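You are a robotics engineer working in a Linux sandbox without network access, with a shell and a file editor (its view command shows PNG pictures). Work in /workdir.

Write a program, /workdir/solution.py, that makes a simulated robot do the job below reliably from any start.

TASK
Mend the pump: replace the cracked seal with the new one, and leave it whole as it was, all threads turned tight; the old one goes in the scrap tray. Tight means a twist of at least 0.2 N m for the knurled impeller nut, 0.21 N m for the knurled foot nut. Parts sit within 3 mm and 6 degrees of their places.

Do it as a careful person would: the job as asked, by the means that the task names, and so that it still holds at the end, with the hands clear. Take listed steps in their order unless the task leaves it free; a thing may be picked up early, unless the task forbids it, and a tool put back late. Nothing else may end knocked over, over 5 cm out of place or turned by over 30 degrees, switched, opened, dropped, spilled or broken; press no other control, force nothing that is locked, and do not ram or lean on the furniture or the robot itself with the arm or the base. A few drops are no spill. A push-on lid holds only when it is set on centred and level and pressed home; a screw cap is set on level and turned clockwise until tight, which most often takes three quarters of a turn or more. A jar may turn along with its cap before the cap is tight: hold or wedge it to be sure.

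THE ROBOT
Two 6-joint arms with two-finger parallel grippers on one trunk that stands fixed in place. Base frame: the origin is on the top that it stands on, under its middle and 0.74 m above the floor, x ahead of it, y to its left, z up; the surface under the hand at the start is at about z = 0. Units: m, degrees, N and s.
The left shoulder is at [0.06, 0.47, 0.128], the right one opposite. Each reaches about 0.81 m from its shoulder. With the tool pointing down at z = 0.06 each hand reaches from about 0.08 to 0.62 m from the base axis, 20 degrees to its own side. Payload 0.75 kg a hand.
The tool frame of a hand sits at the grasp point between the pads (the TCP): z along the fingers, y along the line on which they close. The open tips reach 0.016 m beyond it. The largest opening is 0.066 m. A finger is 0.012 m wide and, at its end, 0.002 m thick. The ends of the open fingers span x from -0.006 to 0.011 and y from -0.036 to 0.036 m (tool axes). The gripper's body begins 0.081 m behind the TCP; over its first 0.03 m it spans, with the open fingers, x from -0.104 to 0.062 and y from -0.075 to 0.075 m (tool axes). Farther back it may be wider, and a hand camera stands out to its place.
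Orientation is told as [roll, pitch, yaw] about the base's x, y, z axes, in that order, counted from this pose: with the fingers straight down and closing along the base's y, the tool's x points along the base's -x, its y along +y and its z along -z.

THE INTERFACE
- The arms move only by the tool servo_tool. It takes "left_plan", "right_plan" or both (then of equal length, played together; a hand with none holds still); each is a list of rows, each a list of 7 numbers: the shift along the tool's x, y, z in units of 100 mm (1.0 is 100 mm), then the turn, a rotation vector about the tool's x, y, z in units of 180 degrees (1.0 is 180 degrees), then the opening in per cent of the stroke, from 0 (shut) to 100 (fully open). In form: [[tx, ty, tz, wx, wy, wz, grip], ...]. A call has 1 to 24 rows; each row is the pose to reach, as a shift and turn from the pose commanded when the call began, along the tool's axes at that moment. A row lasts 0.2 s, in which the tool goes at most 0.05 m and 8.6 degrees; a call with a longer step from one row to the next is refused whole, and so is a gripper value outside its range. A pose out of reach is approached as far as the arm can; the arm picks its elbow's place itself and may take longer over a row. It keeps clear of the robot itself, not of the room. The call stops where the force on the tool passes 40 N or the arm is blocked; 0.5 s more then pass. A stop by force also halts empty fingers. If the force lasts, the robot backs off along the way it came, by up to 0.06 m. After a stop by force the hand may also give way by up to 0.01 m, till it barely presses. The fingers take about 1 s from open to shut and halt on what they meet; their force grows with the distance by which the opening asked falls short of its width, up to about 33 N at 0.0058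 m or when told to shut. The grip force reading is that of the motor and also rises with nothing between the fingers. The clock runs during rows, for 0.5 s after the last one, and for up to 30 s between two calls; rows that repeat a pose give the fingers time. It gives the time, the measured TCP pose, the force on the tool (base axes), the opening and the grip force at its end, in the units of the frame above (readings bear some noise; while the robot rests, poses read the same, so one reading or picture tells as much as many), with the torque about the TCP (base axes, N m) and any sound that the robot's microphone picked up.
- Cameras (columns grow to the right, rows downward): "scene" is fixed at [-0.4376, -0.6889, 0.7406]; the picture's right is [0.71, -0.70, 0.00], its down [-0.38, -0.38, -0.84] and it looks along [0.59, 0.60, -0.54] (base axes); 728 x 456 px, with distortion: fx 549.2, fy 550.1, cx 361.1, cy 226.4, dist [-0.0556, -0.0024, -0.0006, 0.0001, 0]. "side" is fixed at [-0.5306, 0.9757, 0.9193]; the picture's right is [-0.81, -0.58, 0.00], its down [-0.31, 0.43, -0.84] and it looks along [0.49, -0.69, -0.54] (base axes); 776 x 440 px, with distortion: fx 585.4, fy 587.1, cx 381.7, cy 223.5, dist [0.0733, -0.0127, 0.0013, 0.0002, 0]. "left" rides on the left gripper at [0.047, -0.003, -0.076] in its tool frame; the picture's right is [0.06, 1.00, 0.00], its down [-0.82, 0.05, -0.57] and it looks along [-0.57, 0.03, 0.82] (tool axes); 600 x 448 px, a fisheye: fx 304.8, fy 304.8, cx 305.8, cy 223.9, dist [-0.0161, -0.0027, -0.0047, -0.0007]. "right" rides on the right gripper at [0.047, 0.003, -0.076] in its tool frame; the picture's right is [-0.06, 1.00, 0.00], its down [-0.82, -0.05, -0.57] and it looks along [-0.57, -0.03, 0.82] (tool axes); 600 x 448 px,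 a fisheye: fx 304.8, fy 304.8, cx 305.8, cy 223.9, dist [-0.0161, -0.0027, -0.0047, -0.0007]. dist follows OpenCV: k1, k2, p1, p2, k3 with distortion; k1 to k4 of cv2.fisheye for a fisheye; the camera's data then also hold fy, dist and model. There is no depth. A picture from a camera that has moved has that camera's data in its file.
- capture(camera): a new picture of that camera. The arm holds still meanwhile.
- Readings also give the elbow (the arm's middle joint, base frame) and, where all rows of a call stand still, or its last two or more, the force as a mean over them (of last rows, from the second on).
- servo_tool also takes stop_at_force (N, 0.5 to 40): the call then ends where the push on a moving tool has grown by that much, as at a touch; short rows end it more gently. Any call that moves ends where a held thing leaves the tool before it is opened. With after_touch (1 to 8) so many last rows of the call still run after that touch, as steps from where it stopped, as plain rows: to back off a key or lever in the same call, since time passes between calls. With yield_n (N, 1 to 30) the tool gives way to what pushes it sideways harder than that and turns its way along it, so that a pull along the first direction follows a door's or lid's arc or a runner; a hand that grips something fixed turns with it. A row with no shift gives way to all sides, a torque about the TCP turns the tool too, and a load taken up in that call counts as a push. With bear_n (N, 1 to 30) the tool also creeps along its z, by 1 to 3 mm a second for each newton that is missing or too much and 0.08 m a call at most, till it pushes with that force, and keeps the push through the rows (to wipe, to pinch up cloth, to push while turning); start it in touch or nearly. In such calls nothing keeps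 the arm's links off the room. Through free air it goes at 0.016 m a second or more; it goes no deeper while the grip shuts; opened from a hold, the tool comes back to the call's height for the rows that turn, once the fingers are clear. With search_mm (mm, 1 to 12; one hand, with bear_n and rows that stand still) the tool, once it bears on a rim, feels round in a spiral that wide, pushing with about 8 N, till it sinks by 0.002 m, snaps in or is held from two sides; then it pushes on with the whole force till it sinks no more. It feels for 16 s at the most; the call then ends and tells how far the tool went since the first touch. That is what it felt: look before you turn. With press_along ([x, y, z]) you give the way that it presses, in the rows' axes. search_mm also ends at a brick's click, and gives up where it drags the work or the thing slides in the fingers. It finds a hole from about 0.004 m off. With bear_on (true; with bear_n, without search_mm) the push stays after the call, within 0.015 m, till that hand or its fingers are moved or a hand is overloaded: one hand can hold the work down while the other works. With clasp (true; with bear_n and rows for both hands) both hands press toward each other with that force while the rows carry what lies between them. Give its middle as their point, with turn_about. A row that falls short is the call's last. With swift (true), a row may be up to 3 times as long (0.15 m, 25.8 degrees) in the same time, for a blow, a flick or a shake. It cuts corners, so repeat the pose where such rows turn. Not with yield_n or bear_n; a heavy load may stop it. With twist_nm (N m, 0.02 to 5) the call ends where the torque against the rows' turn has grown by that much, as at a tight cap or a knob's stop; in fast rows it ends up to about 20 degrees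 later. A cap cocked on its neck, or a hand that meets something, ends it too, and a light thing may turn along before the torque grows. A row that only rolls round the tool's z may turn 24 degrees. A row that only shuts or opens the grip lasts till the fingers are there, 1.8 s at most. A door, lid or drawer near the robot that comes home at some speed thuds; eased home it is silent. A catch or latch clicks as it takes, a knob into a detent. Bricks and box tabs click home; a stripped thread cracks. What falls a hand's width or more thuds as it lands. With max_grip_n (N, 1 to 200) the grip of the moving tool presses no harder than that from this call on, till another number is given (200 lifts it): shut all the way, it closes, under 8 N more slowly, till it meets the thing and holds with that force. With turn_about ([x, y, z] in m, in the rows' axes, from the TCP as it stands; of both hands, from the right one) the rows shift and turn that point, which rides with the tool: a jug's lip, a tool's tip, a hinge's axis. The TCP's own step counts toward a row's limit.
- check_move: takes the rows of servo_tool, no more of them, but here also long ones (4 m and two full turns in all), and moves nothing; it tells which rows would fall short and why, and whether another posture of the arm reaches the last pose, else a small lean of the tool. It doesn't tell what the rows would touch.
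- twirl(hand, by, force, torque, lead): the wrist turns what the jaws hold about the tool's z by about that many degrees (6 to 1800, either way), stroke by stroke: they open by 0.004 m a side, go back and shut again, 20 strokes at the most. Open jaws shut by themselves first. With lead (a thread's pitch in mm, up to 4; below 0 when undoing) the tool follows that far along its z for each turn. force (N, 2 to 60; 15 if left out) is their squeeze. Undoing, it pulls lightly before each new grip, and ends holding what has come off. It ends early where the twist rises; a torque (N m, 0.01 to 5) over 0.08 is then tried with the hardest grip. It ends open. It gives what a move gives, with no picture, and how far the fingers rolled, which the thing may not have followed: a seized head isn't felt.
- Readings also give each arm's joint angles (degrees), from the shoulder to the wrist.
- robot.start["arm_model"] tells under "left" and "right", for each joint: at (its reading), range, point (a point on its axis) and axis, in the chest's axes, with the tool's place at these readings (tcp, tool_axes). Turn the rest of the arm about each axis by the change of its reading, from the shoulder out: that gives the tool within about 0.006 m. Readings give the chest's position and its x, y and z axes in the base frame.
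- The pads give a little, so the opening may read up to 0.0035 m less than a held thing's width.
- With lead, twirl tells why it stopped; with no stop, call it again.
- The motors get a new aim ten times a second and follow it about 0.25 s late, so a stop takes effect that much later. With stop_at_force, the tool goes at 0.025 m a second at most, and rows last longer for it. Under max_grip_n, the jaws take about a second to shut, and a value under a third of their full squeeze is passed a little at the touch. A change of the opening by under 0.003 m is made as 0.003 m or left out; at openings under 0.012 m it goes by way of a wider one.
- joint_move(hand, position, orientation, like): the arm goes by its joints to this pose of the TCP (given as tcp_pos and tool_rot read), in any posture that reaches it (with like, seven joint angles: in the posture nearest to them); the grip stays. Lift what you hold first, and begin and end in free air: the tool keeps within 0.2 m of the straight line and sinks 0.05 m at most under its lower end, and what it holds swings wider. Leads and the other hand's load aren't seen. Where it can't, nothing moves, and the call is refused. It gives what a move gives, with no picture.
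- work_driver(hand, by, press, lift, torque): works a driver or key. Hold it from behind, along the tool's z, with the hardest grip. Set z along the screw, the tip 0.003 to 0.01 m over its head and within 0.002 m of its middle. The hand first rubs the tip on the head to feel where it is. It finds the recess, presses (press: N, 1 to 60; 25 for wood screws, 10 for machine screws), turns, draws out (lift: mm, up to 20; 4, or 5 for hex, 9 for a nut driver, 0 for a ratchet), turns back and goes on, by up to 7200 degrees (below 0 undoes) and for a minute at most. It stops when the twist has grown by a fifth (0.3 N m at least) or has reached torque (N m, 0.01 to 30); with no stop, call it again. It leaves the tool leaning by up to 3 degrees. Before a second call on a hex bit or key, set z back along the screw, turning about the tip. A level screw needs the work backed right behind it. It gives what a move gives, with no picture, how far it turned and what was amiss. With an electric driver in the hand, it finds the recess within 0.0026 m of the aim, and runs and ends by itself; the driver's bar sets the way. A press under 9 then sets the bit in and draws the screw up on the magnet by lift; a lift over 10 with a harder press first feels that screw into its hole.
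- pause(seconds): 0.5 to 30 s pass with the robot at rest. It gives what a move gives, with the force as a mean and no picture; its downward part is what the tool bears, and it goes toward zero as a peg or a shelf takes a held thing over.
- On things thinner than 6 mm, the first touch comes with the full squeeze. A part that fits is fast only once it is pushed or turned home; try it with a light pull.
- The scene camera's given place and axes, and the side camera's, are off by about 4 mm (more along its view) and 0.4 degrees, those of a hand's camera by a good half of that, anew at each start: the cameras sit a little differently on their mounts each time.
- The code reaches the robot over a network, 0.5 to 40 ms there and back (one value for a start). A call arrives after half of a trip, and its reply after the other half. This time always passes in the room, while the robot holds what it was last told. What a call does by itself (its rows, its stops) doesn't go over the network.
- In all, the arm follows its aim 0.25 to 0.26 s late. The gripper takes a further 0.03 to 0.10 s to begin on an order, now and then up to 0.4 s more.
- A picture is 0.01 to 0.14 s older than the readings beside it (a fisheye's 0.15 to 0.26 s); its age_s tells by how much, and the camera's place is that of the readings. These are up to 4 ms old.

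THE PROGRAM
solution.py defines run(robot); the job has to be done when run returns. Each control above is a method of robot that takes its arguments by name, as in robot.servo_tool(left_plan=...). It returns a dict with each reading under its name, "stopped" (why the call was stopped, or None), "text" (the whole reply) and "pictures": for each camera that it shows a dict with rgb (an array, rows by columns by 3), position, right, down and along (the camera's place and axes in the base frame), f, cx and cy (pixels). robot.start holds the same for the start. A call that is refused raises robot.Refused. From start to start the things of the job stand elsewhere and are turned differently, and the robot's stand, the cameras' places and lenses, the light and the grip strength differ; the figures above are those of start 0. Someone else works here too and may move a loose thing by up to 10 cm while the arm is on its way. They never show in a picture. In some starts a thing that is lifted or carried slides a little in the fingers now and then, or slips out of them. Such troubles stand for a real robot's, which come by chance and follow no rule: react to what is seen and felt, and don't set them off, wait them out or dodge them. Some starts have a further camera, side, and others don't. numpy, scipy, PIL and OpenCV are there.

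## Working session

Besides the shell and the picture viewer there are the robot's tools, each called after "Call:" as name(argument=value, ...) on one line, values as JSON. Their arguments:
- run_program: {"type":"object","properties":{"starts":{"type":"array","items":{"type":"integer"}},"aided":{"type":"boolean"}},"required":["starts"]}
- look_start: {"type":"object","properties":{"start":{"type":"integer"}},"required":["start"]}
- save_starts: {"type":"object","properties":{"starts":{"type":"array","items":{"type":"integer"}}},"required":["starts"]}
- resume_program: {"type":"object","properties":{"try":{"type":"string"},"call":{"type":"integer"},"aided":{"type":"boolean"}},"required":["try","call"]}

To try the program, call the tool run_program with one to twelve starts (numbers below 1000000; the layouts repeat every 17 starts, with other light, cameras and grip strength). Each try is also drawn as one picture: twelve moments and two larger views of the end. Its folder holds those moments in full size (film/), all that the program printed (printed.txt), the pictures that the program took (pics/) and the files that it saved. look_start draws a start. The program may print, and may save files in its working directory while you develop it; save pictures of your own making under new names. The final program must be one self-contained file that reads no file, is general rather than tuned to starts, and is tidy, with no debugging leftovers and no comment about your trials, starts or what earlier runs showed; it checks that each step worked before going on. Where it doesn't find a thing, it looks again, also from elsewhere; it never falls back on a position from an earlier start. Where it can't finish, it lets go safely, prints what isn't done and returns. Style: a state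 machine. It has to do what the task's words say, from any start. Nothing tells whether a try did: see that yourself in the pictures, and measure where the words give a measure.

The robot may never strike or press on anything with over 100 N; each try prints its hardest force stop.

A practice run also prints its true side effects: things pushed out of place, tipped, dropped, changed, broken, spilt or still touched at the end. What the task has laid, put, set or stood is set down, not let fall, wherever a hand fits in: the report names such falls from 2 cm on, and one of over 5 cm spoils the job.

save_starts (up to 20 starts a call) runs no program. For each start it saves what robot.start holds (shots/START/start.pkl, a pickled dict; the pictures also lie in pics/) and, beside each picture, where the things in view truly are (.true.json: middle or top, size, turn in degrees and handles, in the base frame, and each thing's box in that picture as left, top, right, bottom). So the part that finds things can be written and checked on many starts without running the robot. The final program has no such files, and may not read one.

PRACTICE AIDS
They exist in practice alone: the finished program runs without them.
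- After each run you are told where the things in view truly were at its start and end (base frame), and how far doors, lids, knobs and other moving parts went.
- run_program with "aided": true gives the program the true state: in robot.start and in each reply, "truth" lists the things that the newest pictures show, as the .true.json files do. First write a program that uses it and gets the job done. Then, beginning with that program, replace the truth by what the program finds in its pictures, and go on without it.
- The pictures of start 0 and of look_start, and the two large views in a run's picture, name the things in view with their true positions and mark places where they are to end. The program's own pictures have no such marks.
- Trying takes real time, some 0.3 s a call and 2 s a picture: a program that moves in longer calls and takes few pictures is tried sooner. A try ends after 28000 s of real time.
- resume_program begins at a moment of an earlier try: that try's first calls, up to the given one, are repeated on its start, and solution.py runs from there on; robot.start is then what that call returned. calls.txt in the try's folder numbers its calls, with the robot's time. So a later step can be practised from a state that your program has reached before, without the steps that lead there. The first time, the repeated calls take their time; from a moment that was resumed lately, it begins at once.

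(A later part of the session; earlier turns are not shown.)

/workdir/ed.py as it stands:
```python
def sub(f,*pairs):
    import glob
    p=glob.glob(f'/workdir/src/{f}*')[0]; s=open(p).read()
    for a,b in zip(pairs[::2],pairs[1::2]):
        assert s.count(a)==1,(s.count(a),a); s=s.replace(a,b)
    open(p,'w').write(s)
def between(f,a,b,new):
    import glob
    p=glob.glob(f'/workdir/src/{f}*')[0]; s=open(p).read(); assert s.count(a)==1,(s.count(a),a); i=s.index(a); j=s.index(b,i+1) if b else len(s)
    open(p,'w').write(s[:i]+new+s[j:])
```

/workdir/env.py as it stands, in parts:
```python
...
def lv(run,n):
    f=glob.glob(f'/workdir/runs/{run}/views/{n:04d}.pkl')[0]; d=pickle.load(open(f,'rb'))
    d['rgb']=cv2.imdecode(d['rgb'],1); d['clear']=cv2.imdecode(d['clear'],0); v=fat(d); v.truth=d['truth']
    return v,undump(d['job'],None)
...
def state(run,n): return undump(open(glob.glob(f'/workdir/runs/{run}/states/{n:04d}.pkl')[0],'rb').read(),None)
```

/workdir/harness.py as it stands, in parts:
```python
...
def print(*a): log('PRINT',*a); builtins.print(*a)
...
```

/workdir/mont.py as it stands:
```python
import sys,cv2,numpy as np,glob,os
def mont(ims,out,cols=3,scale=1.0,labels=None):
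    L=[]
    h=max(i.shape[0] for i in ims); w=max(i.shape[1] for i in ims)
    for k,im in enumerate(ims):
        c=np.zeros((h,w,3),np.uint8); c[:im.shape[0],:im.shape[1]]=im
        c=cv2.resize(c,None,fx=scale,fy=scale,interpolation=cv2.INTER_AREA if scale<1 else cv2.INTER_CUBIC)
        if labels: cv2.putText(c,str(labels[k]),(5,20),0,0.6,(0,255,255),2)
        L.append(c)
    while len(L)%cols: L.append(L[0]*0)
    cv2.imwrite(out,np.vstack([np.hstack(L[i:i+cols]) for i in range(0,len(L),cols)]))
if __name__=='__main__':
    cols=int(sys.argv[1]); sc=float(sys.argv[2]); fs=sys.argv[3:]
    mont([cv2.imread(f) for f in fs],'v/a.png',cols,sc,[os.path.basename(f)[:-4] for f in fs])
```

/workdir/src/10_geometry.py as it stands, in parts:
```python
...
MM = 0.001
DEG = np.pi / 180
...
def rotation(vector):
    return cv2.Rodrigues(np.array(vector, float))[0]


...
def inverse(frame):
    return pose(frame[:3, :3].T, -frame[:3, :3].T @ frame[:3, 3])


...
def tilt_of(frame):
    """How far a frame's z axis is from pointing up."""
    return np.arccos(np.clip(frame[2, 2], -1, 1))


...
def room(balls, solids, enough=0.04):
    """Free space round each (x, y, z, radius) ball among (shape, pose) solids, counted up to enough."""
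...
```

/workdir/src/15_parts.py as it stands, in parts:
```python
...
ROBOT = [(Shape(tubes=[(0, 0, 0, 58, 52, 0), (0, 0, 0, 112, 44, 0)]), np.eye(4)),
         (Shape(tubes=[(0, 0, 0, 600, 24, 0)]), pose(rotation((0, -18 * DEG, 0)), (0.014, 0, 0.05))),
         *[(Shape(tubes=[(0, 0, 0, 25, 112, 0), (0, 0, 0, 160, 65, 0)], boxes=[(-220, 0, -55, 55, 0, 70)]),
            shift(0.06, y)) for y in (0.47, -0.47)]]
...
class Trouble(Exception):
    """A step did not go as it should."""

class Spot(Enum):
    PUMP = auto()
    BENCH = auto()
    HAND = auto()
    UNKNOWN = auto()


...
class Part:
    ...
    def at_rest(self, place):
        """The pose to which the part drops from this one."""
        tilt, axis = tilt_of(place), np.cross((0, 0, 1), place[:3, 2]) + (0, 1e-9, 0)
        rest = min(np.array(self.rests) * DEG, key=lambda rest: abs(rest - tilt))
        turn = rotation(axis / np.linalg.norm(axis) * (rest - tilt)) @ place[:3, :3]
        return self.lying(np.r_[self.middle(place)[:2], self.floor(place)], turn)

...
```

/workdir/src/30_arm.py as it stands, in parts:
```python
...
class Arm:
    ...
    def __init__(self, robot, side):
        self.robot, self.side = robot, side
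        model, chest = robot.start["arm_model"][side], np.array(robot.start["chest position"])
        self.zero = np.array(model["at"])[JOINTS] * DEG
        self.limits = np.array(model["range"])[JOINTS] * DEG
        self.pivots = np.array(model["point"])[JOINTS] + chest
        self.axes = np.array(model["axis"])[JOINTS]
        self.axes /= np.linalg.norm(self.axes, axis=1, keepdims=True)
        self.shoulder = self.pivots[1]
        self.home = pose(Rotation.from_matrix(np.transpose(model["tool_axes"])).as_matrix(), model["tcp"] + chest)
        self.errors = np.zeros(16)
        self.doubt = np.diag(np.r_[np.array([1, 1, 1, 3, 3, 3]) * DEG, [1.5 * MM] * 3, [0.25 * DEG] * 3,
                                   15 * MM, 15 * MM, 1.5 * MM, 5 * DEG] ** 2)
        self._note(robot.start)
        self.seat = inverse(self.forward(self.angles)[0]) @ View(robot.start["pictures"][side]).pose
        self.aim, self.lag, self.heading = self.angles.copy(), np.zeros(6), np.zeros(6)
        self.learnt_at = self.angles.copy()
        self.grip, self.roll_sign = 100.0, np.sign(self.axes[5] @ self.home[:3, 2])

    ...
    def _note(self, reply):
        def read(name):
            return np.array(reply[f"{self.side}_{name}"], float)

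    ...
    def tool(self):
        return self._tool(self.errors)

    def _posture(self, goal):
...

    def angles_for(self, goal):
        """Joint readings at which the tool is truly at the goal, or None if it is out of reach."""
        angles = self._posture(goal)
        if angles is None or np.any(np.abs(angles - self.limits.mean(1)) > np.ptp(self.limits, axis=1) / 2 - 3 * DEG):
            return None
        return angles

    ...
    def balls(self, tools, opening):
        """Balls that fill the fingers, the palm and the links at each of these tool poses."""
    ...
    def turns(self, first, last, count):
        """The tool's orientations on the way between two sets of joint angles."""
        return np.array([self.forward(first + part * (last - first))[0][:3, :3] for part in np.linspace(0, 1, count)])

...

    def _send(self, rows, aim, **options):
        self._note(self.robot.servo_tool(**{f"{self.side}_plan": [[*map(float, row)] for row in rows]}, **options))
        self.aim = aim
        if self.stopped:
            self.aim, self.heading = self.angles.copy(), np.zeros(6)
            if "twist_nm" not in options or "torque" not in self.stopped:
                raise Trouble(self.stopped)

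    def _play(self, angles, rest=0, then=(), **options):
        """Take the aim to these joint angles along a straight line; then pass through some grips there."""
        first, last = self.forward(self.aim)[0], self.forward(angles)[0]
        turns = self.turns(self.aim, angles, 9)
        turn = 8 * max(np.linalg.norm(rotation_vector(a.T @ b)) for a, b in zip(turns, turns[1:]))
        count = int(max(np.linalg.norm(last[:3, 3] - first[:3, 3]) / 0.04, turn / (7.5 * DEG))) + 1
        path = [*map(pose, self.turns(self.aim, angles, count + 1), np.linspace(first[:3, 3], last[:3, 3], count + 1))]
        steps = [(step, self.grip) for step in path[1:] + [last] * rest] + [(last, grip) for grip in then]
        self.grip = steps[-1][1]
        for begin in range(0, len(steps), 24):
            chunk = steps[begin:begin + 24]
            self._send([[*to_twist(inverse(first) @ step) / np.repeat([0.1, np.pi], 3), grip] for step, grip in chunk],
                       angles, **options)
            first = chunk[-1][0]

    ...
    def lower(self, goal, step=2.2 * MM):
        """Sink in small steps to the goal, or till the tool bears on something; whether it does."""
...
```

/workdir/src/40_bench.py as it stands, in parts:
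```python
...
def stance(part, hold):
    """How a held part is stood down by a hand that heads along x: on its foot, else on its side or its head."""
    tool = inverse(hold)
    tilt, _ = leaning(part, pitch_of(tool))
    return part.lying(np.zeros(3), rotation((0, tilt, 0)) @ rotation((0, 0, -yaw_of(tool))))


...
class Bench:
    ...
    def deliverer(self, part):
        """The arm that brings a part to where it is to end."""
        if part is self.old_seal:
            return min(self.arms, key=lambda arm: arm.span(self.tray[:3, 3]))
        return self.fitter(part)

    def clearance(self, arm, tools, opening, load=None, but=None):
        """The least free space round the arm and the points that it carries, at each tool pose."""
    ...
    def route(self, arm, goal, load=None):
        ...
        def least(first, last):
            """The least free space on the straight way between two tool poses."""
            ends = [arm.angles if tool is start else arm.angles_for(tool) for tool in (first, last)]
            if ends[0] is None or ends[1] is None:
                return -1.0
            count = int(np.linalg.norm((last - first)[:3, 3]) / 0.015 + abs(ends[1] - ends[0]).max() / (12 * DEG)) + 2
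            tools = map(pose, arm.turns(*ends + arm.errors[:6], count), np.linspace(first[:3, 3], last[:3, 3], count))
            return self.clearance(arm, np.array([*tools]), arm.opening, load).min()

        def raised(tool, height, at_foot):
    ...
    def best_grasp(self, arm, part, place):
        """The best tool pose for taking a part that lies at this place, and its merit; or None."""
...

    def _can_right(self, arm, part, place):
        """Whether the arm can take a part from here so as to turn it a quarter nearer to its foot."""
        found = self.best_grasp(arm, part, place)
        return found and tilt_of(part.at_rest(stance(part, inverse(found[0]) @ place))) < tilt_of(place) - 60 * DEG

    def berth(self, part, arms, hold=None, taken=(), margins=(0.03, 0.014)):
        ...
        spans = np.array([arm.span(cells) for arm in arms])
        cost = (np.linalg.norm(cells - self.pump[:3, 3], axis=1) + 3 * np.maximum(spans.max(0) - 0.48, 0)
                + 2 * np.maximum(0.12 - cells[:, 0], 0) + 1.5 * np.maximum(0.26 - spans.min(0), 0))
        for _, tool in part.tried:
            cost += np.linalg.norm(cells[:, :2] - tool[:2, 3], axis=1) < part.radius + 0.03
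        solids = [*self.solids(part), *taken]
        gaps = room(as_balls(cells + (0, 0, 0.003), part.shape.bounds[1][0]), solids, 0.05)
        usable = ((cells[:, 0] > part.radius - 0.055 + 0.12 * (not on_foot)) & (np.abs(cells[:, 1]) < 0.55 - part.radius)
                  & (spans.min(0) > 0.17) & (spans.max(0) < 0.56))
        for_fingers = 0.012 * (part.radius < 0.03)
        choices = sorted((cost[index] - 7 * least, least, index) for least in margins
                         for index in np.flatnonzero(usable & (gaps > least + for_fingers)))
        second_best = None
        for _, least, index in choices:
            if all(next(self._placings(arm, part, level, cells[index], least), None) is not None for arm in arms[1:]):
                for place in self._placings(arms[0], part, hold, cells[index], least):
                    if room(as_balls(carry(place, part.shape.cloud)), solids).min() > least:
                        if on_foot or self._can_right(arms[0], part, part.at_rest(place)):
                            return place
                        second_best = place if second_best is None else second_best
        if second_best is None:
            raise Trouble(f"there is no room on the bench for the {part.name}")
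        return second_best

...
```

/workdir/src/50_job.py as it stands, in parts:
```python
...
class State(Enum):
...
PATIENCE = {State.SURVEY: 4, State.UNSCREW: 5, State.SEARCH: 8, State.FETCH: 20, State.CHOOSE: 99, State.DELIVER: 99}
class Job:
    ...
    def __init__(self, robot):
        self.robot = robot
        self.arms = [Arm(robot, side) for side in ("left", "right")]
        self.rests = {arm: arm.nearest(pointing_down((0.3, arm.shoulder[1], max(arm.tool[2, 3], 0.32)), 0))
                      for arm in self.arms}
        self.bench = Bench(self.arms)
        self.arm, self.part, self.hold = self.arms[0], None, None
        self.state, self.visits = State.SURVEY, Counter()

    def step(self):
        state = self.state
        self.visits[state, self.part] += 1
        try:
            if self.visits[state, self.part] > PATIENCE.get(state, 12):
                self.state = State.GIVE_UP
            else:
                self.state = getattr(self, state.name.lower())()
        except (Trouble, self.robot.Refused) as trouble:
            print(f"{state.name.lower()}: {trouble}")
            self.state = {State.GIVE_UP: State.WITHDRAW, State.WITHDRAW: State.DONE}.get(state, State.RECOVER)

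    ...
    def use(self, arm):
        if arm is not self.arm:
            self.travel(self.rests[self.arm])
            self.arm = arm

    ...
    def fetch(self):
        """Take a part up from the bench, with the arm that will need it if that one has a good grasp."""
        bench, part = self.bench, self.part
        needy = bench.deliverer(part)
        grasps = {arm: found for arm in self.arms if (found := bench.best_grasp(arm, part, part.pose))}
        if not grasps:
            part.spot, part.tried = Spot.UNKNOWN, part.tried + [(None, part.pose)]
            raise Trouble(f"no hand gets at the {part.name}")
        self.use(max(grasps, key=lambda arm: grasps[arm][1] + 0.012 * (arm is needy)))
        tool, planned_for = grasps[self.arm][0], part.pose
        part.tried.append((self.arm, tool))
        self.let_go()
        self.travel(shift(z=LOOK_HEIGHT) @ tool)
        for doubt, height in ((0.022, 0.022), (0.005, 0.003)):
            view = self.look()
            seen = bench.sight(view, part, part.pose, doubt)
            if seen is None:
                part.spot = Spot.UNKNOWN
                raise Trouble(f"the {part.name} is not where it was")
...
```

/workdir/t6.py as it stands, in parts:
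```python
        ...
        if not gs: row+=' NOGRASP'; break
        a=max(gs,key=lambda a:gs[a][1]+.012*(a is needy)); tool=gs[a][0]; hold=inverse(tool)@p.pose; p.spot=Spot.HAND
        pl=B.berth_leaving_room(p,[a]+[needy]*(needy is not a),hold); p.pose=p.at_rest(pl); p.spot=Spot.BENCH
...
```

```bash
cd /workdir && cut -c1-200 runs/025_start48/log.txt | head -190
```

```text
 495      0 == SEARCH new seal [0s]
 499    679   look left [145. 205. 156.] rolled 2 tilt 0
 499    679     find new seal 499 [-19.  99.   7.] 180 0.92 0.91
 505    693   look left [  6. 113.  84.] rolled 95 tilt 15
 505    693     fit ['SEAL'] sup 0.63/0.55 n 123 0.7 -0.9 0.8 0.0 0.1 -0.0
 505    693 == FETCH new seal [18s]
 511    700   look left [-26.  97.  66.] rolled 51 tilt 41
 511    700     fit ['SEAL'] sup 0.89/0.88 n 123 0.1 -0.1 0.2 -0.0 -0.1 0.0
 514    703   look left [-26.  99.  39.] rolled 49 tilt 40
 514    703     fit ['SEAL'] sup 0.84/0.82 n 122 -0.2 0.3 1.0 0.0 -0.0 -0.0
 516    705     settle -0.4 0.1 -0.6 -0.1 -0.0 -0.5
 517    706     shut w 28.6 z 17.3 grip 33.2 [0.7 0.6 0.8]
 518    707     push -0.7 0.6 -0.4 0.7 0.0 -0.0 z 41.8 F [ 0.7  0.7 -7.1]
 518    707 == PARK new seal [30s]
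 523    717   look left [225. 539.  72.] rolled 159 tilt 45
 523    717     fit ['SEAL'] sup 0.92/0.88 n 121 -2.9 -0.1 1.8 0.2 2.1 0.0
 523    717     fit ['SEAL'] sup 0.93/0.88 n 119 -3.0 -0.1 2.2 0.6 3.4 0.0
 523    717     hold [ 3.6 -0.   9.2] tilt 142.1
 524    719     settle 0.3 -0.0 1.2 0.1 -0.2 0.2
 525    720     push 0.2 -1.1 0.3 -0.1 -0.1 -0.2 z 31.1 F [1.5 1.8 2.9]
 526    721     push -0.6 -0.0 0.4 -0.1 0.1 0.1 z 28.9 F [1.1 1.3 4.3]
 527    722     push 0.6 -0.6 0.1 -0.1 0.2 0.2 z 26.5 F [0.5 1.4 5.1]
 528    723     push 0.1 -0.1 1.6 -0.3 -0.2 0.3 z 25.8 F [4.1 2.9 9.8]
 530    725     push -1.0 2.1 0.7 0.6 0.0 0.1 z 71.3 F [-0.1 -2.2 -6.7]
 532    726   look left [221. 544.  71.] rolled 160 tilt 47
 532    726     fit ['SEAL'] sup 0.71/0.60 n 119 -2.9 0.8 -0.4 -0.3 0.1 -0.5
 532    726 == FETCH new seal [47s]
 538    733   look left [215. 525.  72.] rolled 103 tilt 10
 538    733     fit ['SEAL'] sup 0.91/0.76 n 115 0.4 -0.4 1.5 0.1 -0.0 -0.1
 539    734    !! servo_tool left hand out of reach, approached as far as the arm can: row 1 (row 1: the arm would meet the robot's body; short by 0.019 m and 1.0 degrees)
 541    735   look left [215. 526.  70.] rolled 102 tilt 10
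 541    735     fit ['SEAL'] sup 0.84/0.67 n 115 0.0 0.2 0.2 0.1 -0.0 -0.0
 542    736    !! servo_tool left hand out of reach, approached as far as the arm can: row 1 (row 1: the arm would meet the robot's body; short by 0.038 m and 1.0 degrees)
 544    738    !! servo_tool left hand out of reach, approached as far as the arm can: row 1 (row 1: the arm would meet the robot's body; short by 0.004 m and 1.0 degrees)
 545    738    !! servo_tool left hand out of reach, approached as far as the arm can: row 1 (row 1: the arm would meet the robot's body; short by 0.016 m and 4.0 degrees)
 546    739    !! servo_tool left hand out of reach, approached as far as the arm can: row 1 (row 1: the arm would meet the robot's body; short by 0.016 m and 2.0 degrees)
 547    740    !! servo_tool left hand out of reach, approached as far as the arm can: row 1 (row 1: the arm would meet the robot's body; short by 0.004 m and 1.0 degrees)
 547    740     settle 17.8 -2.2 24.8 -0.9 -6.3 -1.5
 548    742     shut w 0.0 z 69.7 grip 25.7 [-0.6 -1.4 -3. ]
 548    742 PRINT fetch: the fingers do not close on the new seal
 548    742 == RECOVER new seal [58s]
 551    746     push 34.5 7.8 15.2 1.9 -6.0 -0.2 z 130.7 F [-3.9 -0.9 -6. ]
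 551    746 == SEARCH new seal [60s]
 555    752   look left [226. 534. 146.] rolled -4 tilt 3
 555    752     find new seal 555 [216. 529.  14.] 90 0.62 0.59
 557    760    !! servo_tool left hand out of reach, approached as far as the arm can: row 12 (row 12: the arm would meet the robot's body; short by 0.005 m and 8.0 degrees)
 559    761   look left [206. 525. 105.] rolled 79 tilt 2
 559    761     fit ['SEAL'] sup 0.78/0.70 n 116 0.6 1.3 1.9 0.1 -0.0 0.4
 559    761 == FETCH new seal [74s]
 564    767   look left [205. 534.  70.] rolled 168 tilt 52
 564    767     fit ['SEAL'] sup 0.70/0.59 n 119 0.5 1.0 -0.9 -0.3 0.0 -0.3
 564    767 == FETCH new seal [78s]
 571    780   look left [188. 564. 113.] rolled -132 tilt 57
 571    780     fit ['SEAL'] sup 0.00/0.00 n 0 0.0 0.0 0.0 0.0 0.0 0.0
 571    780     fit ['SEAL'] sup 0.00/0.00 n 0 0.0 0.0 0.0 0.0 0.0 0.0
 571    780 PRINT fetch: the new seal is not where it was
 571    780 == RECOVER new seal [86s]
 573    782     push 17.8 -10.7 -16.1 0.3 -0.3 -2.9 z 127.2 F [-6.   2.9 -3. ]
 573    782 == SEARCH new seal [88s]
 578    789   look left [348. 415. 133.] rolled -25 tilt 4
 583    798   look left [423. 526. 217.] rolled 97 tilt 7
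 587    807   look left [349. 430. 163.] rolled -97 tilt 14
 587    807     find new seal 587 [216. 531.  14.] 90 0.79 0.77
 592    818   look left [241. 481. 103.] rolled 142 tilt 11
 592    818     fit ['SEAL'] sup 0.96/0.69 n 115 1.3 -0.5 3.3 0.5 -0.1 -1.4
 592    818 == FETCH new seal [116s]
 598    828   look left [204. 520.  84.] rolled -39 tilt 13
 598    828     fit ['SEAL'] sup 0.77/0.73 n 115 -0.9 -1.2 -1.1 0.2 -0.0 0.0
 599    829    !! servo_tool left hand out of reach, approached as far as the arm can: row 1 (row 1: the arm would meet the robot's body; short by 0.029 m and 2.0 degrees)
 601    830   look left [206. 522.  83.] rolled -39 tilt 13
 601    830     fit ['SEAL'] sup 0.87/0.79 n 115 -0.0 0.4 -0.3 0.0 -0.0 0.3
 603    833    !! servo_tool left hand out of reach, approached as far as the arm can: row 1 (row 1: the arm would meet the robot's body; short by 0.023 m and 6.0 degrees)
 605    834    !! servo_tool left hand out of reach, approached as far as the arm can: row 1 (row 1: the arm would meet the robot's body; short by 0.013 m and 4.0 degrees)
 606    835    !! servo_tool left hand out of reach, approached as far as the arm can: row 1 (row 1: the arm would meet the robot's body; short by 0.002 m and 4.0 degrees)
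 607    836     settle 7.5 -4.0 24.9 2.7 -6.0 -4.6
 608    838     shut w 0.0 z 64.3 grip 25.7 [-1.4 -1.7 -5. ]
 608    838 PRINT fetch: the fingers do not close on the new seal
 608    838 == RECOVER new seal [129s]
 611    842     push 37.9 31.9 -2.5 5.5 -4.9 -2.8 z 101.8 F [-5.9 -3.8 -1.7]
 611    842 == SEARCH new seal [132s]
 615    849   look left [270. 473. 104.] rolled 6 tilt 38
 615    849     find new seal 615 [372. 516.  15.] 90 0.63 0.29
 619    856   look left [466. 434. 185.] rolled 79 tilt 13
 619    856     fit ['SEAL'] sup 0.00/0.00 n 0 0.0 0.0 0.0 0.0 0.0 0.0
 619    856     fit ['SEAL'] sup 0.00/0.00 n 0 0.0 0.0 0.0 0.0 0.0 0.0
 619    856     find new seal 615 [168. 529.  15.] 90 0.70 0.41
 623    862    !! servo_tool left hand out of reach, approached as far as the arm can: row 4 (row 4: the arm would meet the robot's body; short by 0.008 m and 1.0 degrees)
 625    863   look left [141. 511. 129.] rolled 100 tilt 16
 625    863     fit ['SEAL'] sup 0.52/0.48 n 97 -12.1 -7.4 -0.2 -0.1 0.1 1.3
 625    863     fit ['SEAL'] sup 0.66/0.64 n 99 -12.0 -7.2 0.0 -3.0 3.0 2.2
 625    863 == FETCH new seal [151s]
 625    863 PRINT fetch: no hand gets at the new seal
 625    863 == RECOVER new seal [151s]
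 627    866     push 11.6 12.4 -9.6 0.9 0.1 0.8 z 149.8 F [-3.5 -3.5 -5.6]
 627    866 == SEARCH new seal [152s]
 632    871   look left [410. 474. 224.] rolled 0 tilt 19
 636    877   look left [402. 458. 231.] rolled 87 tilt 18
 636    877     find new seal 636 [439. 490.  15.] 90 0.98 0.80
 640    884   look left [316. 494. 159.] rolled -49 tilt 31
 640    884     fit ['SEAL'] sup 0.00/0.00 n 0 0.0 0.0 0.0 0.0 0.0 0.0
 640    884     fit ['SEAL'] sup 0.00/0.00 n 0 0.0 0.0 0.0 0.0 0.0 0.0
 644    888   look left [202. 411. 111.] rolled -96 tilt 21
 645    892    !! servo_tool left hand out of reach, approached as far as the arm can: row 2 (row 2: the arm would meet the robot's body; short by 0.012 m and 1.0 degrees)
 650    901   look left [431. 367. 245.] rolled 140 tilt 29
 657    912   look left [336. 452. 197.] rolled -51 tilt 29
 661    920   look left [397. 372. 234.] rolled 51 tilt 3
 667    926   look left [144. 337. 146.] rolled -4 tilt 17
 667    926     find new seal 667 [115. 285.  23.] 90 0.61 0.44
 671    937   look left [163. 325. 113.] rolled 97 tilt 6
 671    937     fit ['SEAL'] sup 0.32/0.12 n 116 3.4 -5.2 -0.6 -0.0 0.1 8.0
 671    937     fit ['SEAL'] sup 0.30/0.14 n 116 3.9 -5.3 -0.1 -0.1 1.8 6.3
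 671    937     find new seal 667 [217. 314.  16.] 90 0.64 0.39
 675    942   look left [249. 296. 122.] rolled 85 tilt 10
 675    942     fit ['SEAL'] sup 0.42/0.30 n 84 1.3 -12.0 0.9 0.1 -0.0 19.8
 675    942     fit ['SEAL'] sup 0.61/0.59 n 84 1.1 -12.1 0.5 -10.1 1.8 11.3
 675    942 == FETCH new seal [213s]
 675    942 PRINT fetch: no hand gets at the new seal
 675    942 == RECOVER new seal [214s]
 677    944     push -8.7 -27.2 -5.2 -2.7 1.9 -3.3 z 146.7 F [-5.6  4.7 -4.8]
 677    944 == SEARCH new seal [215s]
 681    950   look left [407. 279. 251.] rolled 2 tilt 24
 687    956   look left [372. 512. 205.] rolled 103 tilt 28
 687    956     find new seal 687 [443. 502.  14.] 90 0.43 0.27
 691    966   look left [325. 498. 154.] rolled -45 tilt 29
 691    966     fit ['SEAL'] sup 0.00/0.00 n 0 0.0 0.0 0.0 0.0 0.0 0.0
 691    966     fit ['SEAL'] sup 0.00/0.00 n 0 0.0 0.0 0.0 0.0 0.0 0.0
 691    966     find new seal 687 [283. 489.   6.] 180 0.65 0.52
 695    971   look left [259. 481. 105.] rolled -96 tilt 1
 695    971     fit ['SEAL'] sup 0.97/0.95 n 38 -0.1 -4.2 -1.7 0.1 0.0 0.0
 699    975   look left [383. 361. 108.] rolled -96 tilt 15
 705    987   look left [420. 396. 277.] rolled 150 tilt 25
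 708    994    !! servo_tool left hand out of reach, approached as far as the arm can: row 21 (row 21: joint 5 at its end (1 is at the shoulder); short by 0.005 m and 4.0 degrees)
 709    994    !! servo_tool left hand out of reach, approached as far as the arm can: row 1 (row 1: joint 5 at its end (1 is at the shoulder); short by 0.006 m and 6.0 degrees)
 712    998   look left [533. 572. 206.] rolled -37 tilt 11
 718   1008   look left [225. 607. 167.] rolled 159 tilt 53
 720   1011    !! servo_tool left hand out of reach, approached as far as the arm can: row 2 (row 2: joint 6 at its end (1 is at the shoulder); short by 0.02 m and 6.0 degrees)
 722   1012   look left [207. 612. 152.] rolled 175 tilt 56
 724   1014    !! servo_tool left hand out of reach, approached as far as the arm can: row 2 (row 2: joint 6 at its end (1 is at the shoulder); short by 0.031 m and 6.0 degrees)
 725   1015    !! servo_tool left hand out of reach, approached as far as the arm can: row 1 (row 1: the arm would meet the robot's body; short by 0.025 m and 4.0 degrees)
 728   1017   look left [192. 604. 183.] rolled 156 tilt 55
 731   1021    !! servo_tool left hand out of reach, approached as far as the arm can: row 2 (row 2: the arm would meet the robot's body; short by 0.008 m and 3.0 degrees)
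 732   1025    !! servo_tool left hand out of reach, approached as far as the arm can: row 17 (row 17: joint 5 at its end (1 is at the shoulder); short by 0.017 m and 7.0 degrees)
 733   1026    !! servo_tool left hand out of reach, approached as far as the arm can: row 1 (row 1: joint 5 at its end (1 is at the shoulder); short by 0.017 m and 7.0 degrees)
 734   1029    !! servo_tool stopped in row 11 (left hand): the force on the tool passed its limit at 91 N (the readings are from after the stop); the commanded pose is now the measured one
 735   1030    !! servo_tool left hand out of reach, approached as far as the arm can: row 5 (row 5: joint 5 at its end (1 is at the shoulder); short by 0.005 m and 5.0 degrees)
 737   1040    !! servo_tool left hand out of reach, approached as far as the arm can: row 18 (row 18: joint 5 at its end (1 is at the shoulder); short by 0.006 m and 5.0 degrees)
 739   1048    !! servo_tool left hand out of reach, approached as far as the arm can: row 13 (row 13: joint 6 at its end (1 is at the shoulder); short by 0.008 m and 8.0 degrees)
 740   1049    !! servo_tool left hand out of reach, approached as far as the arm can: row 1 (row 1: joint 6 at its end (1 is at the shoulder); short by 0.006 m and 7.0 degrees)
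 741   1050    !! servo_tool left hand out of reach, approached as far as the arm can: row 1 (row 1: joint 6 at its end (1 is at the shoulder); short by 0.005 m and 7.0 degrees)
 742   1053    !! servo_tool stopped in row 11 (left hand): the force on the tool passed its limit at 47 N (the readings are from after the stop); the commanded pose is now the measured one
 743   1056    !! servo_tool stopped in row 12 (left hand): the force on the tool passed its limit at 40 N (the readings are from after the stop); the commanded pose is now the measured one
 744   1057    !! servo_tool stopped in row 3 (left hand): the force on the tool passed its limit at 49 N (the readings are from after the stop); the commanded pose is now the measured one
 745   1058    !! servo_tool stopped in row 3 (left hand): the force on the tool passed its limit at 58 N (the readings are from after the stop); the commanded pose is now the measured one
 746   1059    !! servo_tool stopped in row 3 (left hand): the force on the tool passed its limit at 49 N (the readings are from after the stop); the commanded pose is now the measured one
 747   1060    !! servo_tool stopped in row 3 (left hand): the force on the tool passed its limit at 52 N (the readings are from after the stop); the commanded pose is now the measured one
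 748   1061    !! servo_tool left hand out of reach, approached as far as the arm can: row 3 (row 3: joint 6 at its end (1 is at the shoulder); short by 0.006 m and 3.0 degrees)
 748   1061    !! servo_tool stopped in row 3 (left hand): the force on the tool passed its limit at 58 N (the readings are from after the stop); the commanded pose is now the measured one
 749   1062    !! servo_tool stopped in row 2 (left hand): the force on the tool passed its limit at 52 N (the readings are from after the stop); the commanded pose is now the measured one
 750   1062    !! servo_tool left hand out of reach, approached as far as the arm can: row 2 (row 2: joint 6 at its end (1 is at the shoulder); short by 0.005 m and 3.0 degrees)
 750   1062    !! servo_tool stopped in row 2 (left hand): the force on the tool passed its limit at 54 N (the readings are from after the stop); the commanded pose is now the measured one
 751   1063    !! servo_tool left hand out of reach, approached as far as the arm can: row 2 (row 2: joint 6 at its end (1 is at the shoulder); short by 0.008 m and 5.0 degrees)
 751   1063    !! servo_tool stopped in row 2 (left hand): the force on the tool passed its limit at 55 N (the readings are from after the stop); the commanded pose is now the measured one
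 752   1064    !! servo_tool left hand out of reach, approached as far as the arm can: row 2 (row 2: joint 6 at its end (1 is at the shoulder); short by 0.011 m and 7.0 degrees)
 753   1065    !! servo_tool stopped in row 2 (left hand): the force on the tool passed its limit at 46 N (the readings are from after the stop); the commanded pose is now the measured one
 754   1066    !! servo_tool left hand out of reach, approached as far as the arm can: row 1 (row 1: the arm can't take that pose from this posture; short by 0.009 m and 5.0 degrees)
 755   1067    !! servo_tool stopped in row 2 (left hand): the force on the tool passed its limit at 54 N (the readings are from after the stop); the commanded pose is now the measured one
 756   1068    !! servo_tool left hand out of reach, approached as far as the arm can: row 1 (row 1: the arm can't take that pose from this posture; short by 0.01 m and 5.0 degrees)
 757   1069    !! servo_tool stopped in row 2 (left hand): the force on the tool passed its limit at 48 N (the readings are from after the stop); the commanded pose is now the measured one
 758   1070    !! servo_tool left hand out of reach, approached as far as the arm can: row 1 (row 1: the arm can't take that pose from this posture; short by 0.011 m and 6.0 degrees)
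 759   1070    !! servo_tool stopped in row 2 (left hand): the force on the tool passed its limit at 46 N (the readings are from after the stop); the commanded pose is now the measured one
 760   1071    !! servo_tool left hand out of reach, approached as far as the arm can: row 1 (row 1: the arm can't take that pose from this posture; short by 0.011 m and 6.0 degrees)
 761   1072    !! servo_tool stopped in row 2 (left hand): the force on the tool passed its limit at 46 N (the readings are from after the stop); the commanded pose is now the measured one
 762   1073    !! servo_tool left hand out of reach, approached as far as the arm can: row 1 (row 1: joint 6 at its end (1 is at the shoulder); short by 0.012 m and 6.0 degrees)
 763   1074    !! servo_tool stopped in row 2 (left hand): the force on the tool passed its limit at 58 N (the readings are from after the stop); the commanded pose is now the measured one
 764   1075    !! servo_tool left hand out of reach, approached as far as the arm can: row 1 (row 1: the arm can't take that pose from this posture; short by 0.011 m and 6.0 degrees)
 765   1076    !! servo_tool stopped in row 2 (left hand): the force on the tool passed its limit at 56 N (the readings are from after the stop); the commanded pose is now the measured one
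 766   1076    !! servo_tool left hand out of reach, approached as far as the arm can: row 1 (row 1: the arm can't take that pose from this posture; short by 0.01 m and 5.0 degrees)
 767   1077    !! servo_tool stopped in row 2 (left hand): the force on the tool passed its limit at 56 N (the readings are from after the stop); the commanded pose is now the measured one
 768   1078    !! servo_tool left hand out of reach, approached as far as the arm can: row 1 (row 1: the arm can't take that pose from this posture; short by 0.01 m and 5.0 degrees)
 769   1079    !! servo_tool stopped in row 2 (left hand): the force on the tool passed its limit at 47 N (the readings are from after the stop); the commanded pose is now the measured one
 770   1080    !! servo_tool left hand out of reach, approached as far as the arm can: row 1 (row 1: the arm can't take that pose from this posture; short by 0.011 m and 5.0 degrees)
 771   1081    !! servo_tool stopped in row 2 (left hand): the force on the tool passed its limit at 64 N (the readings are from after the stop); the commanded pose is now the measured one
 772   1082    !! servo_tool left hand out of reach, approached as far as the arm can: row 1 (row 1: the arm can't take that pose from this posture; short by 0.01 m and 5.0 degrees)
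 773   1082    !! servo_tool stopped in row 2 (left hand): the force on the tool passed its limit at 47 N (the readings are from after the stop); the commanded pose is now the measured one
 773   1082 PRINT search: the new seal is nowhere to be seen
 773   1082 == GIVE_UP new seal [317s]
 773   1082 == WITHDRAW new seal [317s]
 774   1084    !! servo_tool left hand out of reach, approached as far as the arm can: row 3 (row 3: joint 6 at its end (1 is at the shoulder); short by 0.012 m and 7.0 degrees)
 774   1084    !! servo_tool stopped in row 3 (left hand): the force on the tool passed its limit at 49 N (the readings are from after the stop); the commanded pose is now the measured one
 774   1084 PRINT withdraw: stopped in row 3 (left hand): the force on the tool passed its limit at 49 N (the readings are from after the stop); the commanded pose is now the measured one
```

View /workdir/runs/025_start48/film.png

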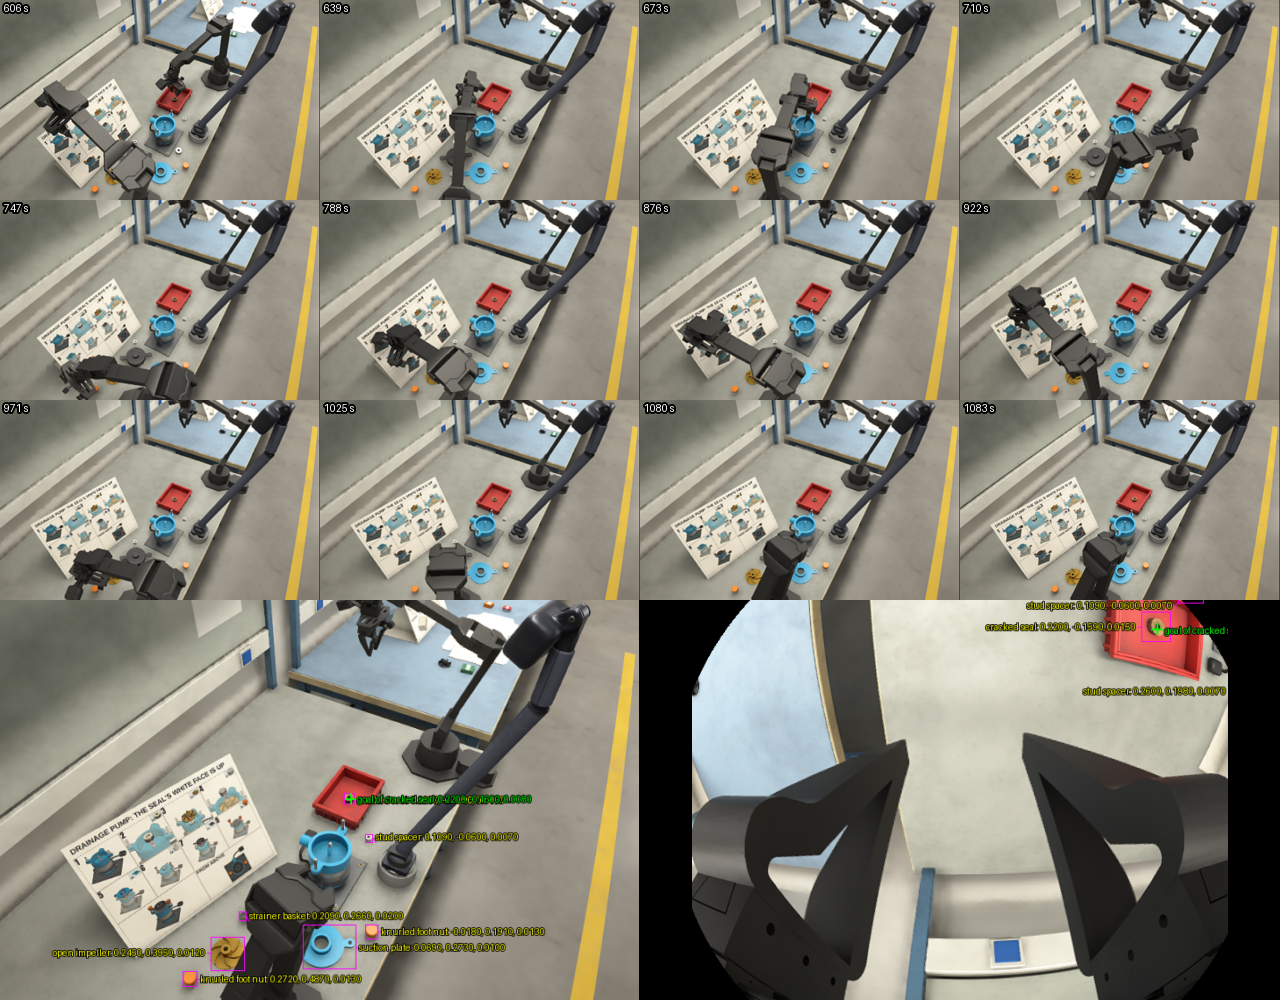

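```bash
cd /workdir && cat > t7.py <<'E'
exec(open('env.py').read())
for n in (523,538,541,559,564,598,601,625,728):
    v,J=lv('025_start48',n); a=J.arm; b=a.balls(a.tool[None],a.opening)[0]
    f=room(b,ROBOT,.1); i=np.argsort(f)[:3]
    print(n,np.round(a.tool[:3,3]/MM),np.round(a.angles/DEG),[(int(k),round(f[k]/MM),np.round(b[k,:3]/MM)) for k in i])
print(np.round(a.limits/DEG),a.pivots)
E
python3 t7.py; grep -l "out of reach" runs/0{17,18,19,20,22}*/log.txt; grep -h "out of reach" runs/0{17,18,19,20,22}*/log.txt | cut -c1-220 | head -20
```

```text
523 [225. 539.  72.] [ -48.    2.  134.   20.   86. -159.] [(13, 57, array([208., 535.,  57.])), (12, 57, array([208., 532.,  61.])), (15, 60, array([208., 541.,  62.]))]
538 [215. 525.  72.] [  -8.  -33.  152.  -14.   60. -103.] [(24, 12, array([151., 502., 153.])), (29, 32, array([157., 535., 160.])), (22, 39, array([173., 509., 122.]))]
541 [215. 526.  70.] [  -8.  -32.  152.  -14.   59. -102.] [(24, 12, array([152., 502., 151.])), (29, 32, array([158., 535., 157.])), (22, 39, array([173., 510., 119.]))]
559 [206. 525. 105.] [-23. -35. 146.  -0.  72. -79.] [(23, 24, array([157., 508., 159.])), (29, 25, array([150., 505., 192.])), (21, 31, array([163., 507., 139.]))]
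564 [205. 534.  70.] [ -52.    5.  136.   20.   90. -168.] [(13, 35, array([181., 531.,  55.])), (12, 37, array([180., 528.,  59.])), (15, 39, array([181., 537.,  59.]))]
598 [204. 520.  84.] [-33. -27. 147.   8.  72.  39.] [(33, 27, array([146., 539., 170.])), (11, 39, array([165., 527., 138.])), (9, 44, array([169., 526., 118.]))]
601 [206. 522.  83.] [-32. -27. 147.   8.  71.  39.] [(33, 28, array([148., 540., 169.])), (11, 41, array([166., 529., 137.])), (1, 46, array([181., 518.,  70.]))]
625 [141. 511. 129.] [ -29.  -40.  145.   -1.   92. -100.] [(16, -17, array([108., 496., 142.])), (14, -15, array([107., 498., 132.])), (12, -14, array([105., 499., 125.]))]
728 [192. 604. 183.] [-106.  -61.  157.   54.   79. -156.] [(29, 12, array([102., 549., 181.])), (24, 18, array([123., 525., 193.])), (22, 38, array([147., 545., 179.]))]
[[-175.  175.]
 [-104.   70.]
 [   2.  178.]
 [-175.  175.]
 [-105.  126.]
 [-175.  175.]] [[0.0601 0.4702 0.0801]
 [0.0601 0.4702 0.1281]
 [0.0739 0.4674 0.4337]
 [0.2608 0.4296 0.4938]
 [0.3543 0.4106 0.5239]
 [0.3528 0.411  0.4192]]
runs/022_start51/log.txt
 442    630    !! servo_tool right hand out of reach, approached as far as the arm can: row 1 (row 1: the arm would meet the robot's body; short by 0.008 m and 0.0 degrees)
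 446    633    !! servo_tool right hand out of reach, approached as far as the arm can: row 1 (row 1: the arm would meet the robot's body; short by 0.008 m and 1.0 degrees)
```

```bash
cd /workdir && cat > e.py <<'E'
from ed import *
sub('15','''(0, 0, 0, 160, 65, 0)]''','''(0, 0, 0, 210, 85, 0)]''',
'''class Spot(Enum):''','''class Bump(Trouble):
    """An arm has met something."""


class Spot(Enum):''')
between('30','    def _send(','    def _play','''    def _send(self, rows, aim, **options):
        reply = self.robot.servo_tool(**{f"{self.side}_plan": [[*map(float, row)] for row in rows]}, **options)
        self._note(reply)
        self.aim = aim
        if self.stopped:
            self.aim, self.heading = self.angles.copy(), np.zeros(6)
            if "twist_nm" not in options or "torque" not in self.stopped:
                raise Bump(self.stopped)
        elif f"row {len(rows)}:" in reply["text"] and "out of reach" in reply["text"]:
            self.aim, self.heading = self.angles + self.lag, np.zeros(6)
            raise Trouble(f"the {self.side} arm falls short of its goal")

''')
E
python3 e.py; grep -h "out of reach" runs/025*/log.txt | cut -c1-260 | sed -n 20,26p; grep -n "reach" runs/025_start48/printed.txt | head -3; ls runs/025_start48
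```

```text
 732   1025    !! servo_tool left hand out of reach, approached as far as the arm can: row 17 (row 17: joint 5 at its end (1 is at the shoulder); short by 0.017 m and 7.0 degrees)
 733   1026    !! servo_tool left hand out of reach, approached as far as the arm can: row 1 (row 1: joint 5 at its end (1 is at the shoulder); short by 0.017 m and 7.0 degrees)
 735   1030    !! servo_tool left hand out of reach, approached as far as the arm can: row 5 (row 5: joint 5 at its end (1 is at the shoulder); short by 0.005 m and 5.0 degrees)
 737   1040    !! servo_tool left hand out of reach, approached as far as the arm can: row 18 (row 18: joint 5 at its end (1 is at the shoulder); short by 0.006 m and 5.0 degrees)
 739   1048    !! servo_tool left hand out of reach, approached as far as the arm can: row 13 (row 13: joint 6 at its end (1 is at the shoulder); short by 0.008 m and 8.0 degrees)
 740   1049    !! servo_tool left hand out of reach, approached as far as the arm can: row 1 (row 1: joint 6 at its end (1 is at the shoulder); short by 0.006 m and 7.0 degrees)
 741   1050    !! servo_tool left hand out of reach, approached as far as the arm can: row 1 (row 1: joint 6 at its end (1 is at the shoulder); short by 0.005 m and 7.0 degrees)
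calls.txt
cams.pkl
film
film.png
log.txt
pics
printed.txt
solution.py
states
views
```

```bash
cd /workdir && cat > e.py <<'E'
from ed import *
sub('15','class Bump(Trouble):','class Bump(Exception):')
sub('30','''elif f"row {len(rows)}:" in reply["text"] and "out of reach" in reply["text"]:''','''elif "out of reach" in reply["text"]:''',
'''        self.pivots = np''','''        self.limits[3], self.limits[4, 0] = (-90 * DEG, 90 * DEG), 12 * DEG  # the wrist must not flip over
        self.pivots = np''')
sub('40','''            tools = map(pose, arm.turns(*ends + arm.errors[:6], count), np.linspace(first[:3, 3], last[:3, 3], count))
            return self.clearance(arm, np.array([*tools]), arm.opening, load).min()
''','''            turns = rotation((0, 0, arm.errors[15])) @ arm.turns(*ends + arm.errors[:6], count)
            tools = np.array([*map(pose, turns, np.linspace(first[:3, 3], last[:3, 3], count))])
            if any(arm.angles_for(tool, spare=DEG) is None for tool in tools[3:-3:4]):
                return -1.0
            return self.clearance(arm, tools, arm.opening, load).min()
''',
'''    def _can_right(self, arm, part, place):
        """Whether the arm can take a part from here so as to turn it a quarter nearer to its foot."""
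        found = self.best_grasp(arm, part, place)
        return found and tilt_of(part.at_rest(stance(part, inverse(found[0]) @ place))) < tilt_of(place) - 60 * DEG
''','''    def taker(self, part, place):
        """The arm that had best take a part from this place, and its tool's pose; or None."""
        grasps = {arm: found for arm in self.arms if (found := self.best_grasp(arm, part, place))}
        liking = 0.012 if tilt_of(place) < 30 * DEG else 0.003
        arm = max(grasps, key=lambda arm: grasps[arm][1] + liking * (arm is self.deliverer(part)), default=None)
        return arm and (arm, grasps[arm][0])

    def _can_right(self, part, place):
        """Whether a part will be taken from here so as to be turned a quarter nearer to its foot."""
        found = self.taker(part, place)
        return found and tilt_of(part.at_rest(stance(part, inverse(found[1]) @ place))) < tilt_of(place) - 60 * DEG
''','self._can_right(arms[0], part,','self._can_right(part,',
'(spans.min(0) > 0.17)','(spans.min(0) > 0.24 - 0.06 * on_foot)')
sub('30','''    def angles_for(self, goal):
        """Joint readings at which the tool is truly at the goal, or None if it is out of reach."""
        angles = self._posture(goal)
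        if angles is None or np.any(np.abs(angles - self.limits.mean(1)) > np.ptp(self.limits, axis=1) / 2 - 3 * DEG):
''','''    def angles_for(self, goal, spare=3 * DEG):
        """Joint readings at which the tool is truly at the goal, or None if it is out of reach."""
        angles = self._posture(goal)
        if angles is None or np.any((angles < self.limits[:, 0] + spare) | (angles > self.limits[:, 1] - spare)):
''')
between('50','        needy = bench.deliverer(part)\n        grasps','        part.tried.append((self.arm, tool))','''        found = bench.taker(part, part.pose)
        if found is None:
            part.spot, part.tried = Spot.UNKNOWN, part.tried + [(None, part.pose)]
            raise Trouble(f"no hand gets at the {part.name}")
        (arm, tool), planned_for = found, part.pose
        self.use(arm)
''')
sub('50','''        except (Trouble, self.robot.Refused) as trouble:
            print(f"{state.name.lower()}: {trouble}")
''','''        except (Trouble, Bump, self.robot.Refused) as trouble:
            print(f"{state.name.lower()}: {trouble}")
            self.bumps += isinstance(trouble, Bump)
''','''        self.state, self.visits = State.SURVEY, Counter()''','''        self.state, self.visits, self.bumps = State.SURVEY, Counter(), 0''',
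'''            if self.visits[state, self.part] > PATIENCE.get(state, 12):
''','''            if self.visits[state, self.part] > PATIENCE.get(state, 12) or state is State.CHOOSE and self.bumps > 8:
''')
E
python3 e.py; sed -i 's/needy=B.deliverer(p); gs=.*/needy=B.deliverer(p); gs=B.taker(p,p.pose)/; s/a=max(gs,key=lambda a:gs\[a\]\[1\]+.012\*(a is needy)); tool=gs\[a\]\[0\];/a,tool=gs;/' t6.py
for s in 1 2; do timeout 500 python3 t6.py "[('020_start48',437)]" $s & done; wait; cat t2.py
```

```text
48 foot nut 70 at [243. 133.] |l -20>-0 t90 [289 501] |l 42>-45 t5 [280 481] 1s
48 impeller nut 180 at [249. 139.] |l -40>36 t104 [305 535] |l -20>36 t34 [-44 101] 1s
48 impeller nut 180 at [251. 121.] |l -40>36 t104 [305 535] |l -20>36 t34 [-44 101] 1s
48 new seal 90 at [104.  -5.] |r -40>-40 t90 [347 -71] |l 20>-45 t25 [317  28] 1s
48 foot nut 180 at [ 11. 198.] |l -40>36 t104 [295 498] |l -50>36 t4 [280 481] 1s
48 new seal 180 at [53. 87.] |l -50>36 t94 [333 -10] |r 42>-45 t5 [311   0] 1s
48 spacer 90 at [255. -50.] NOGRASP 0s
48 spacer 90 at [ 36. 192.] |l -30>36 t24 [250 133] 0s
48 spacer 90 at [289. 231.] |l -30>36 t24 [250 133] 0s
48 spacer 90 at [256. -43.] |l -30>-30 t90 [295 525] |l -50>36 t4 [250 140] 1s
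48 impeller nut 180 at [ 42. 181.] |l 40>-45 t95 [298 523] |l -50>36 t4 [-40 110] 1s
48 foot nut 180 at [177. -31.] |l 0>-0 t180 [300 510] |l -50>36 t94 [305 523] |l -40>36 t14 [280 483] 1s
exec(open('env.py').read())
def mk(k):
    R=G(dict(start=start(k))); arms=[Arm(R,s) for s in('left','right')]; B=Bench(arms)
    B.place_pump(tp(k,"suction plate")@upright((0,0,0),90*DEG)); B.tray=tp(k,"scrap tray"); B.leaflet=tp(k,"drainage pump leaflet")
    rj=lambda m,d: upright((*np.random.randn(2)*m*MM,0),np.random.randn()*d*DEG)
    B.place_pump(B.pump@rj(2,.3)); B.tray=B.tray@rj(3,1); B.leaflet=B.leaflet@rj(5,1.5)
    B.new_seal.pose=tp(k,'new seal')@rj(2,1); B.new_seal.spot=Spot.BENCH; B.handover=B.berth(B.old_seal,arms)
    return B
def goto(B,arm,goal,load=None):
    w=B.route(arm,goal,load); arm.angles=arm.angles_for(goal); return w
def pic(B):
    im=np.full((330,400,3),255,np.uint8); ii,jj=np.indices(im.shape[:2]); P=np.c_[((280-ii)/400).ravel(),((200-jj)/400).ravel(),np.full(ii.size,.003)]
    for z in (.1,.02,.003):
        P[:,2]=z; im.reshape(-1,3)[room(as_balls(P),B.solids())<=0]=(200,160,120) if z>.05 else (90,90,90)
    return im
if __name__=='__main__':
  ims=[]
  for k in eval(sys.argv[1]):
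    B=mk(k); t=time.time(); row=f'{k}'
    try:
      for part in B.stack[:0:-1]+[B.old_seal]:
        arm=B.fitter(part); yaw=90*DEG if part.eared else arm.bearing(part.pose[:3,3]); tool=grasp(part,part.pose,yaw if not part.eared else (yaw if arm.side=='right' else -yaw)); hold=inverse(tool)@part.pose
        goto(B,arm,shift(z=part.entry+.008)@tool); part.spot=Spot.HAND
        if part is B.old_seal and B.tray_berth(arm,hold) is not None: row+=' direct'; place=B.tray_berth(arm,hold)
        else: place=B.berth_leaving_room(part,[arm]+[a for a in B.arms if a is not arm and part is B.old_seal],hold)
        w=goto(B,arm,shift(z=.048)@place@inverse(hold),carry(hold,part.shape.cloud)); part.pose=place; part.spot=Spot.BENCH; row+=f' {arm.side[0]}{max(x[2,3] for x in w):.2f}'
      ims.append(pic(B)); B.old_seal.spot=Spot.UNKNOWN
      for arm in B.arms:
        g=B.best_grasp(arm,B.new_seal,B.new_seal.pose); row+=f' | {arm.side[0]} '+('-' if g is None else f'tilt {180-tilt_of(g[0])/DEG:.0f} yaw {yaw_of(g[0])/DEG:.0f} free {B.clearance(arm,g[0][None],.043,but=B.new_seal)[0]/MM:.0f}')
    except Trouble as e: row+=f' TROUBLE {part.name} {e}'; ims.append(pic(B))
    print(row,round(time.time()-t,1),flush=True)
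  mont(ims,'v/a.png',5,0.8,list(range(40)))
```

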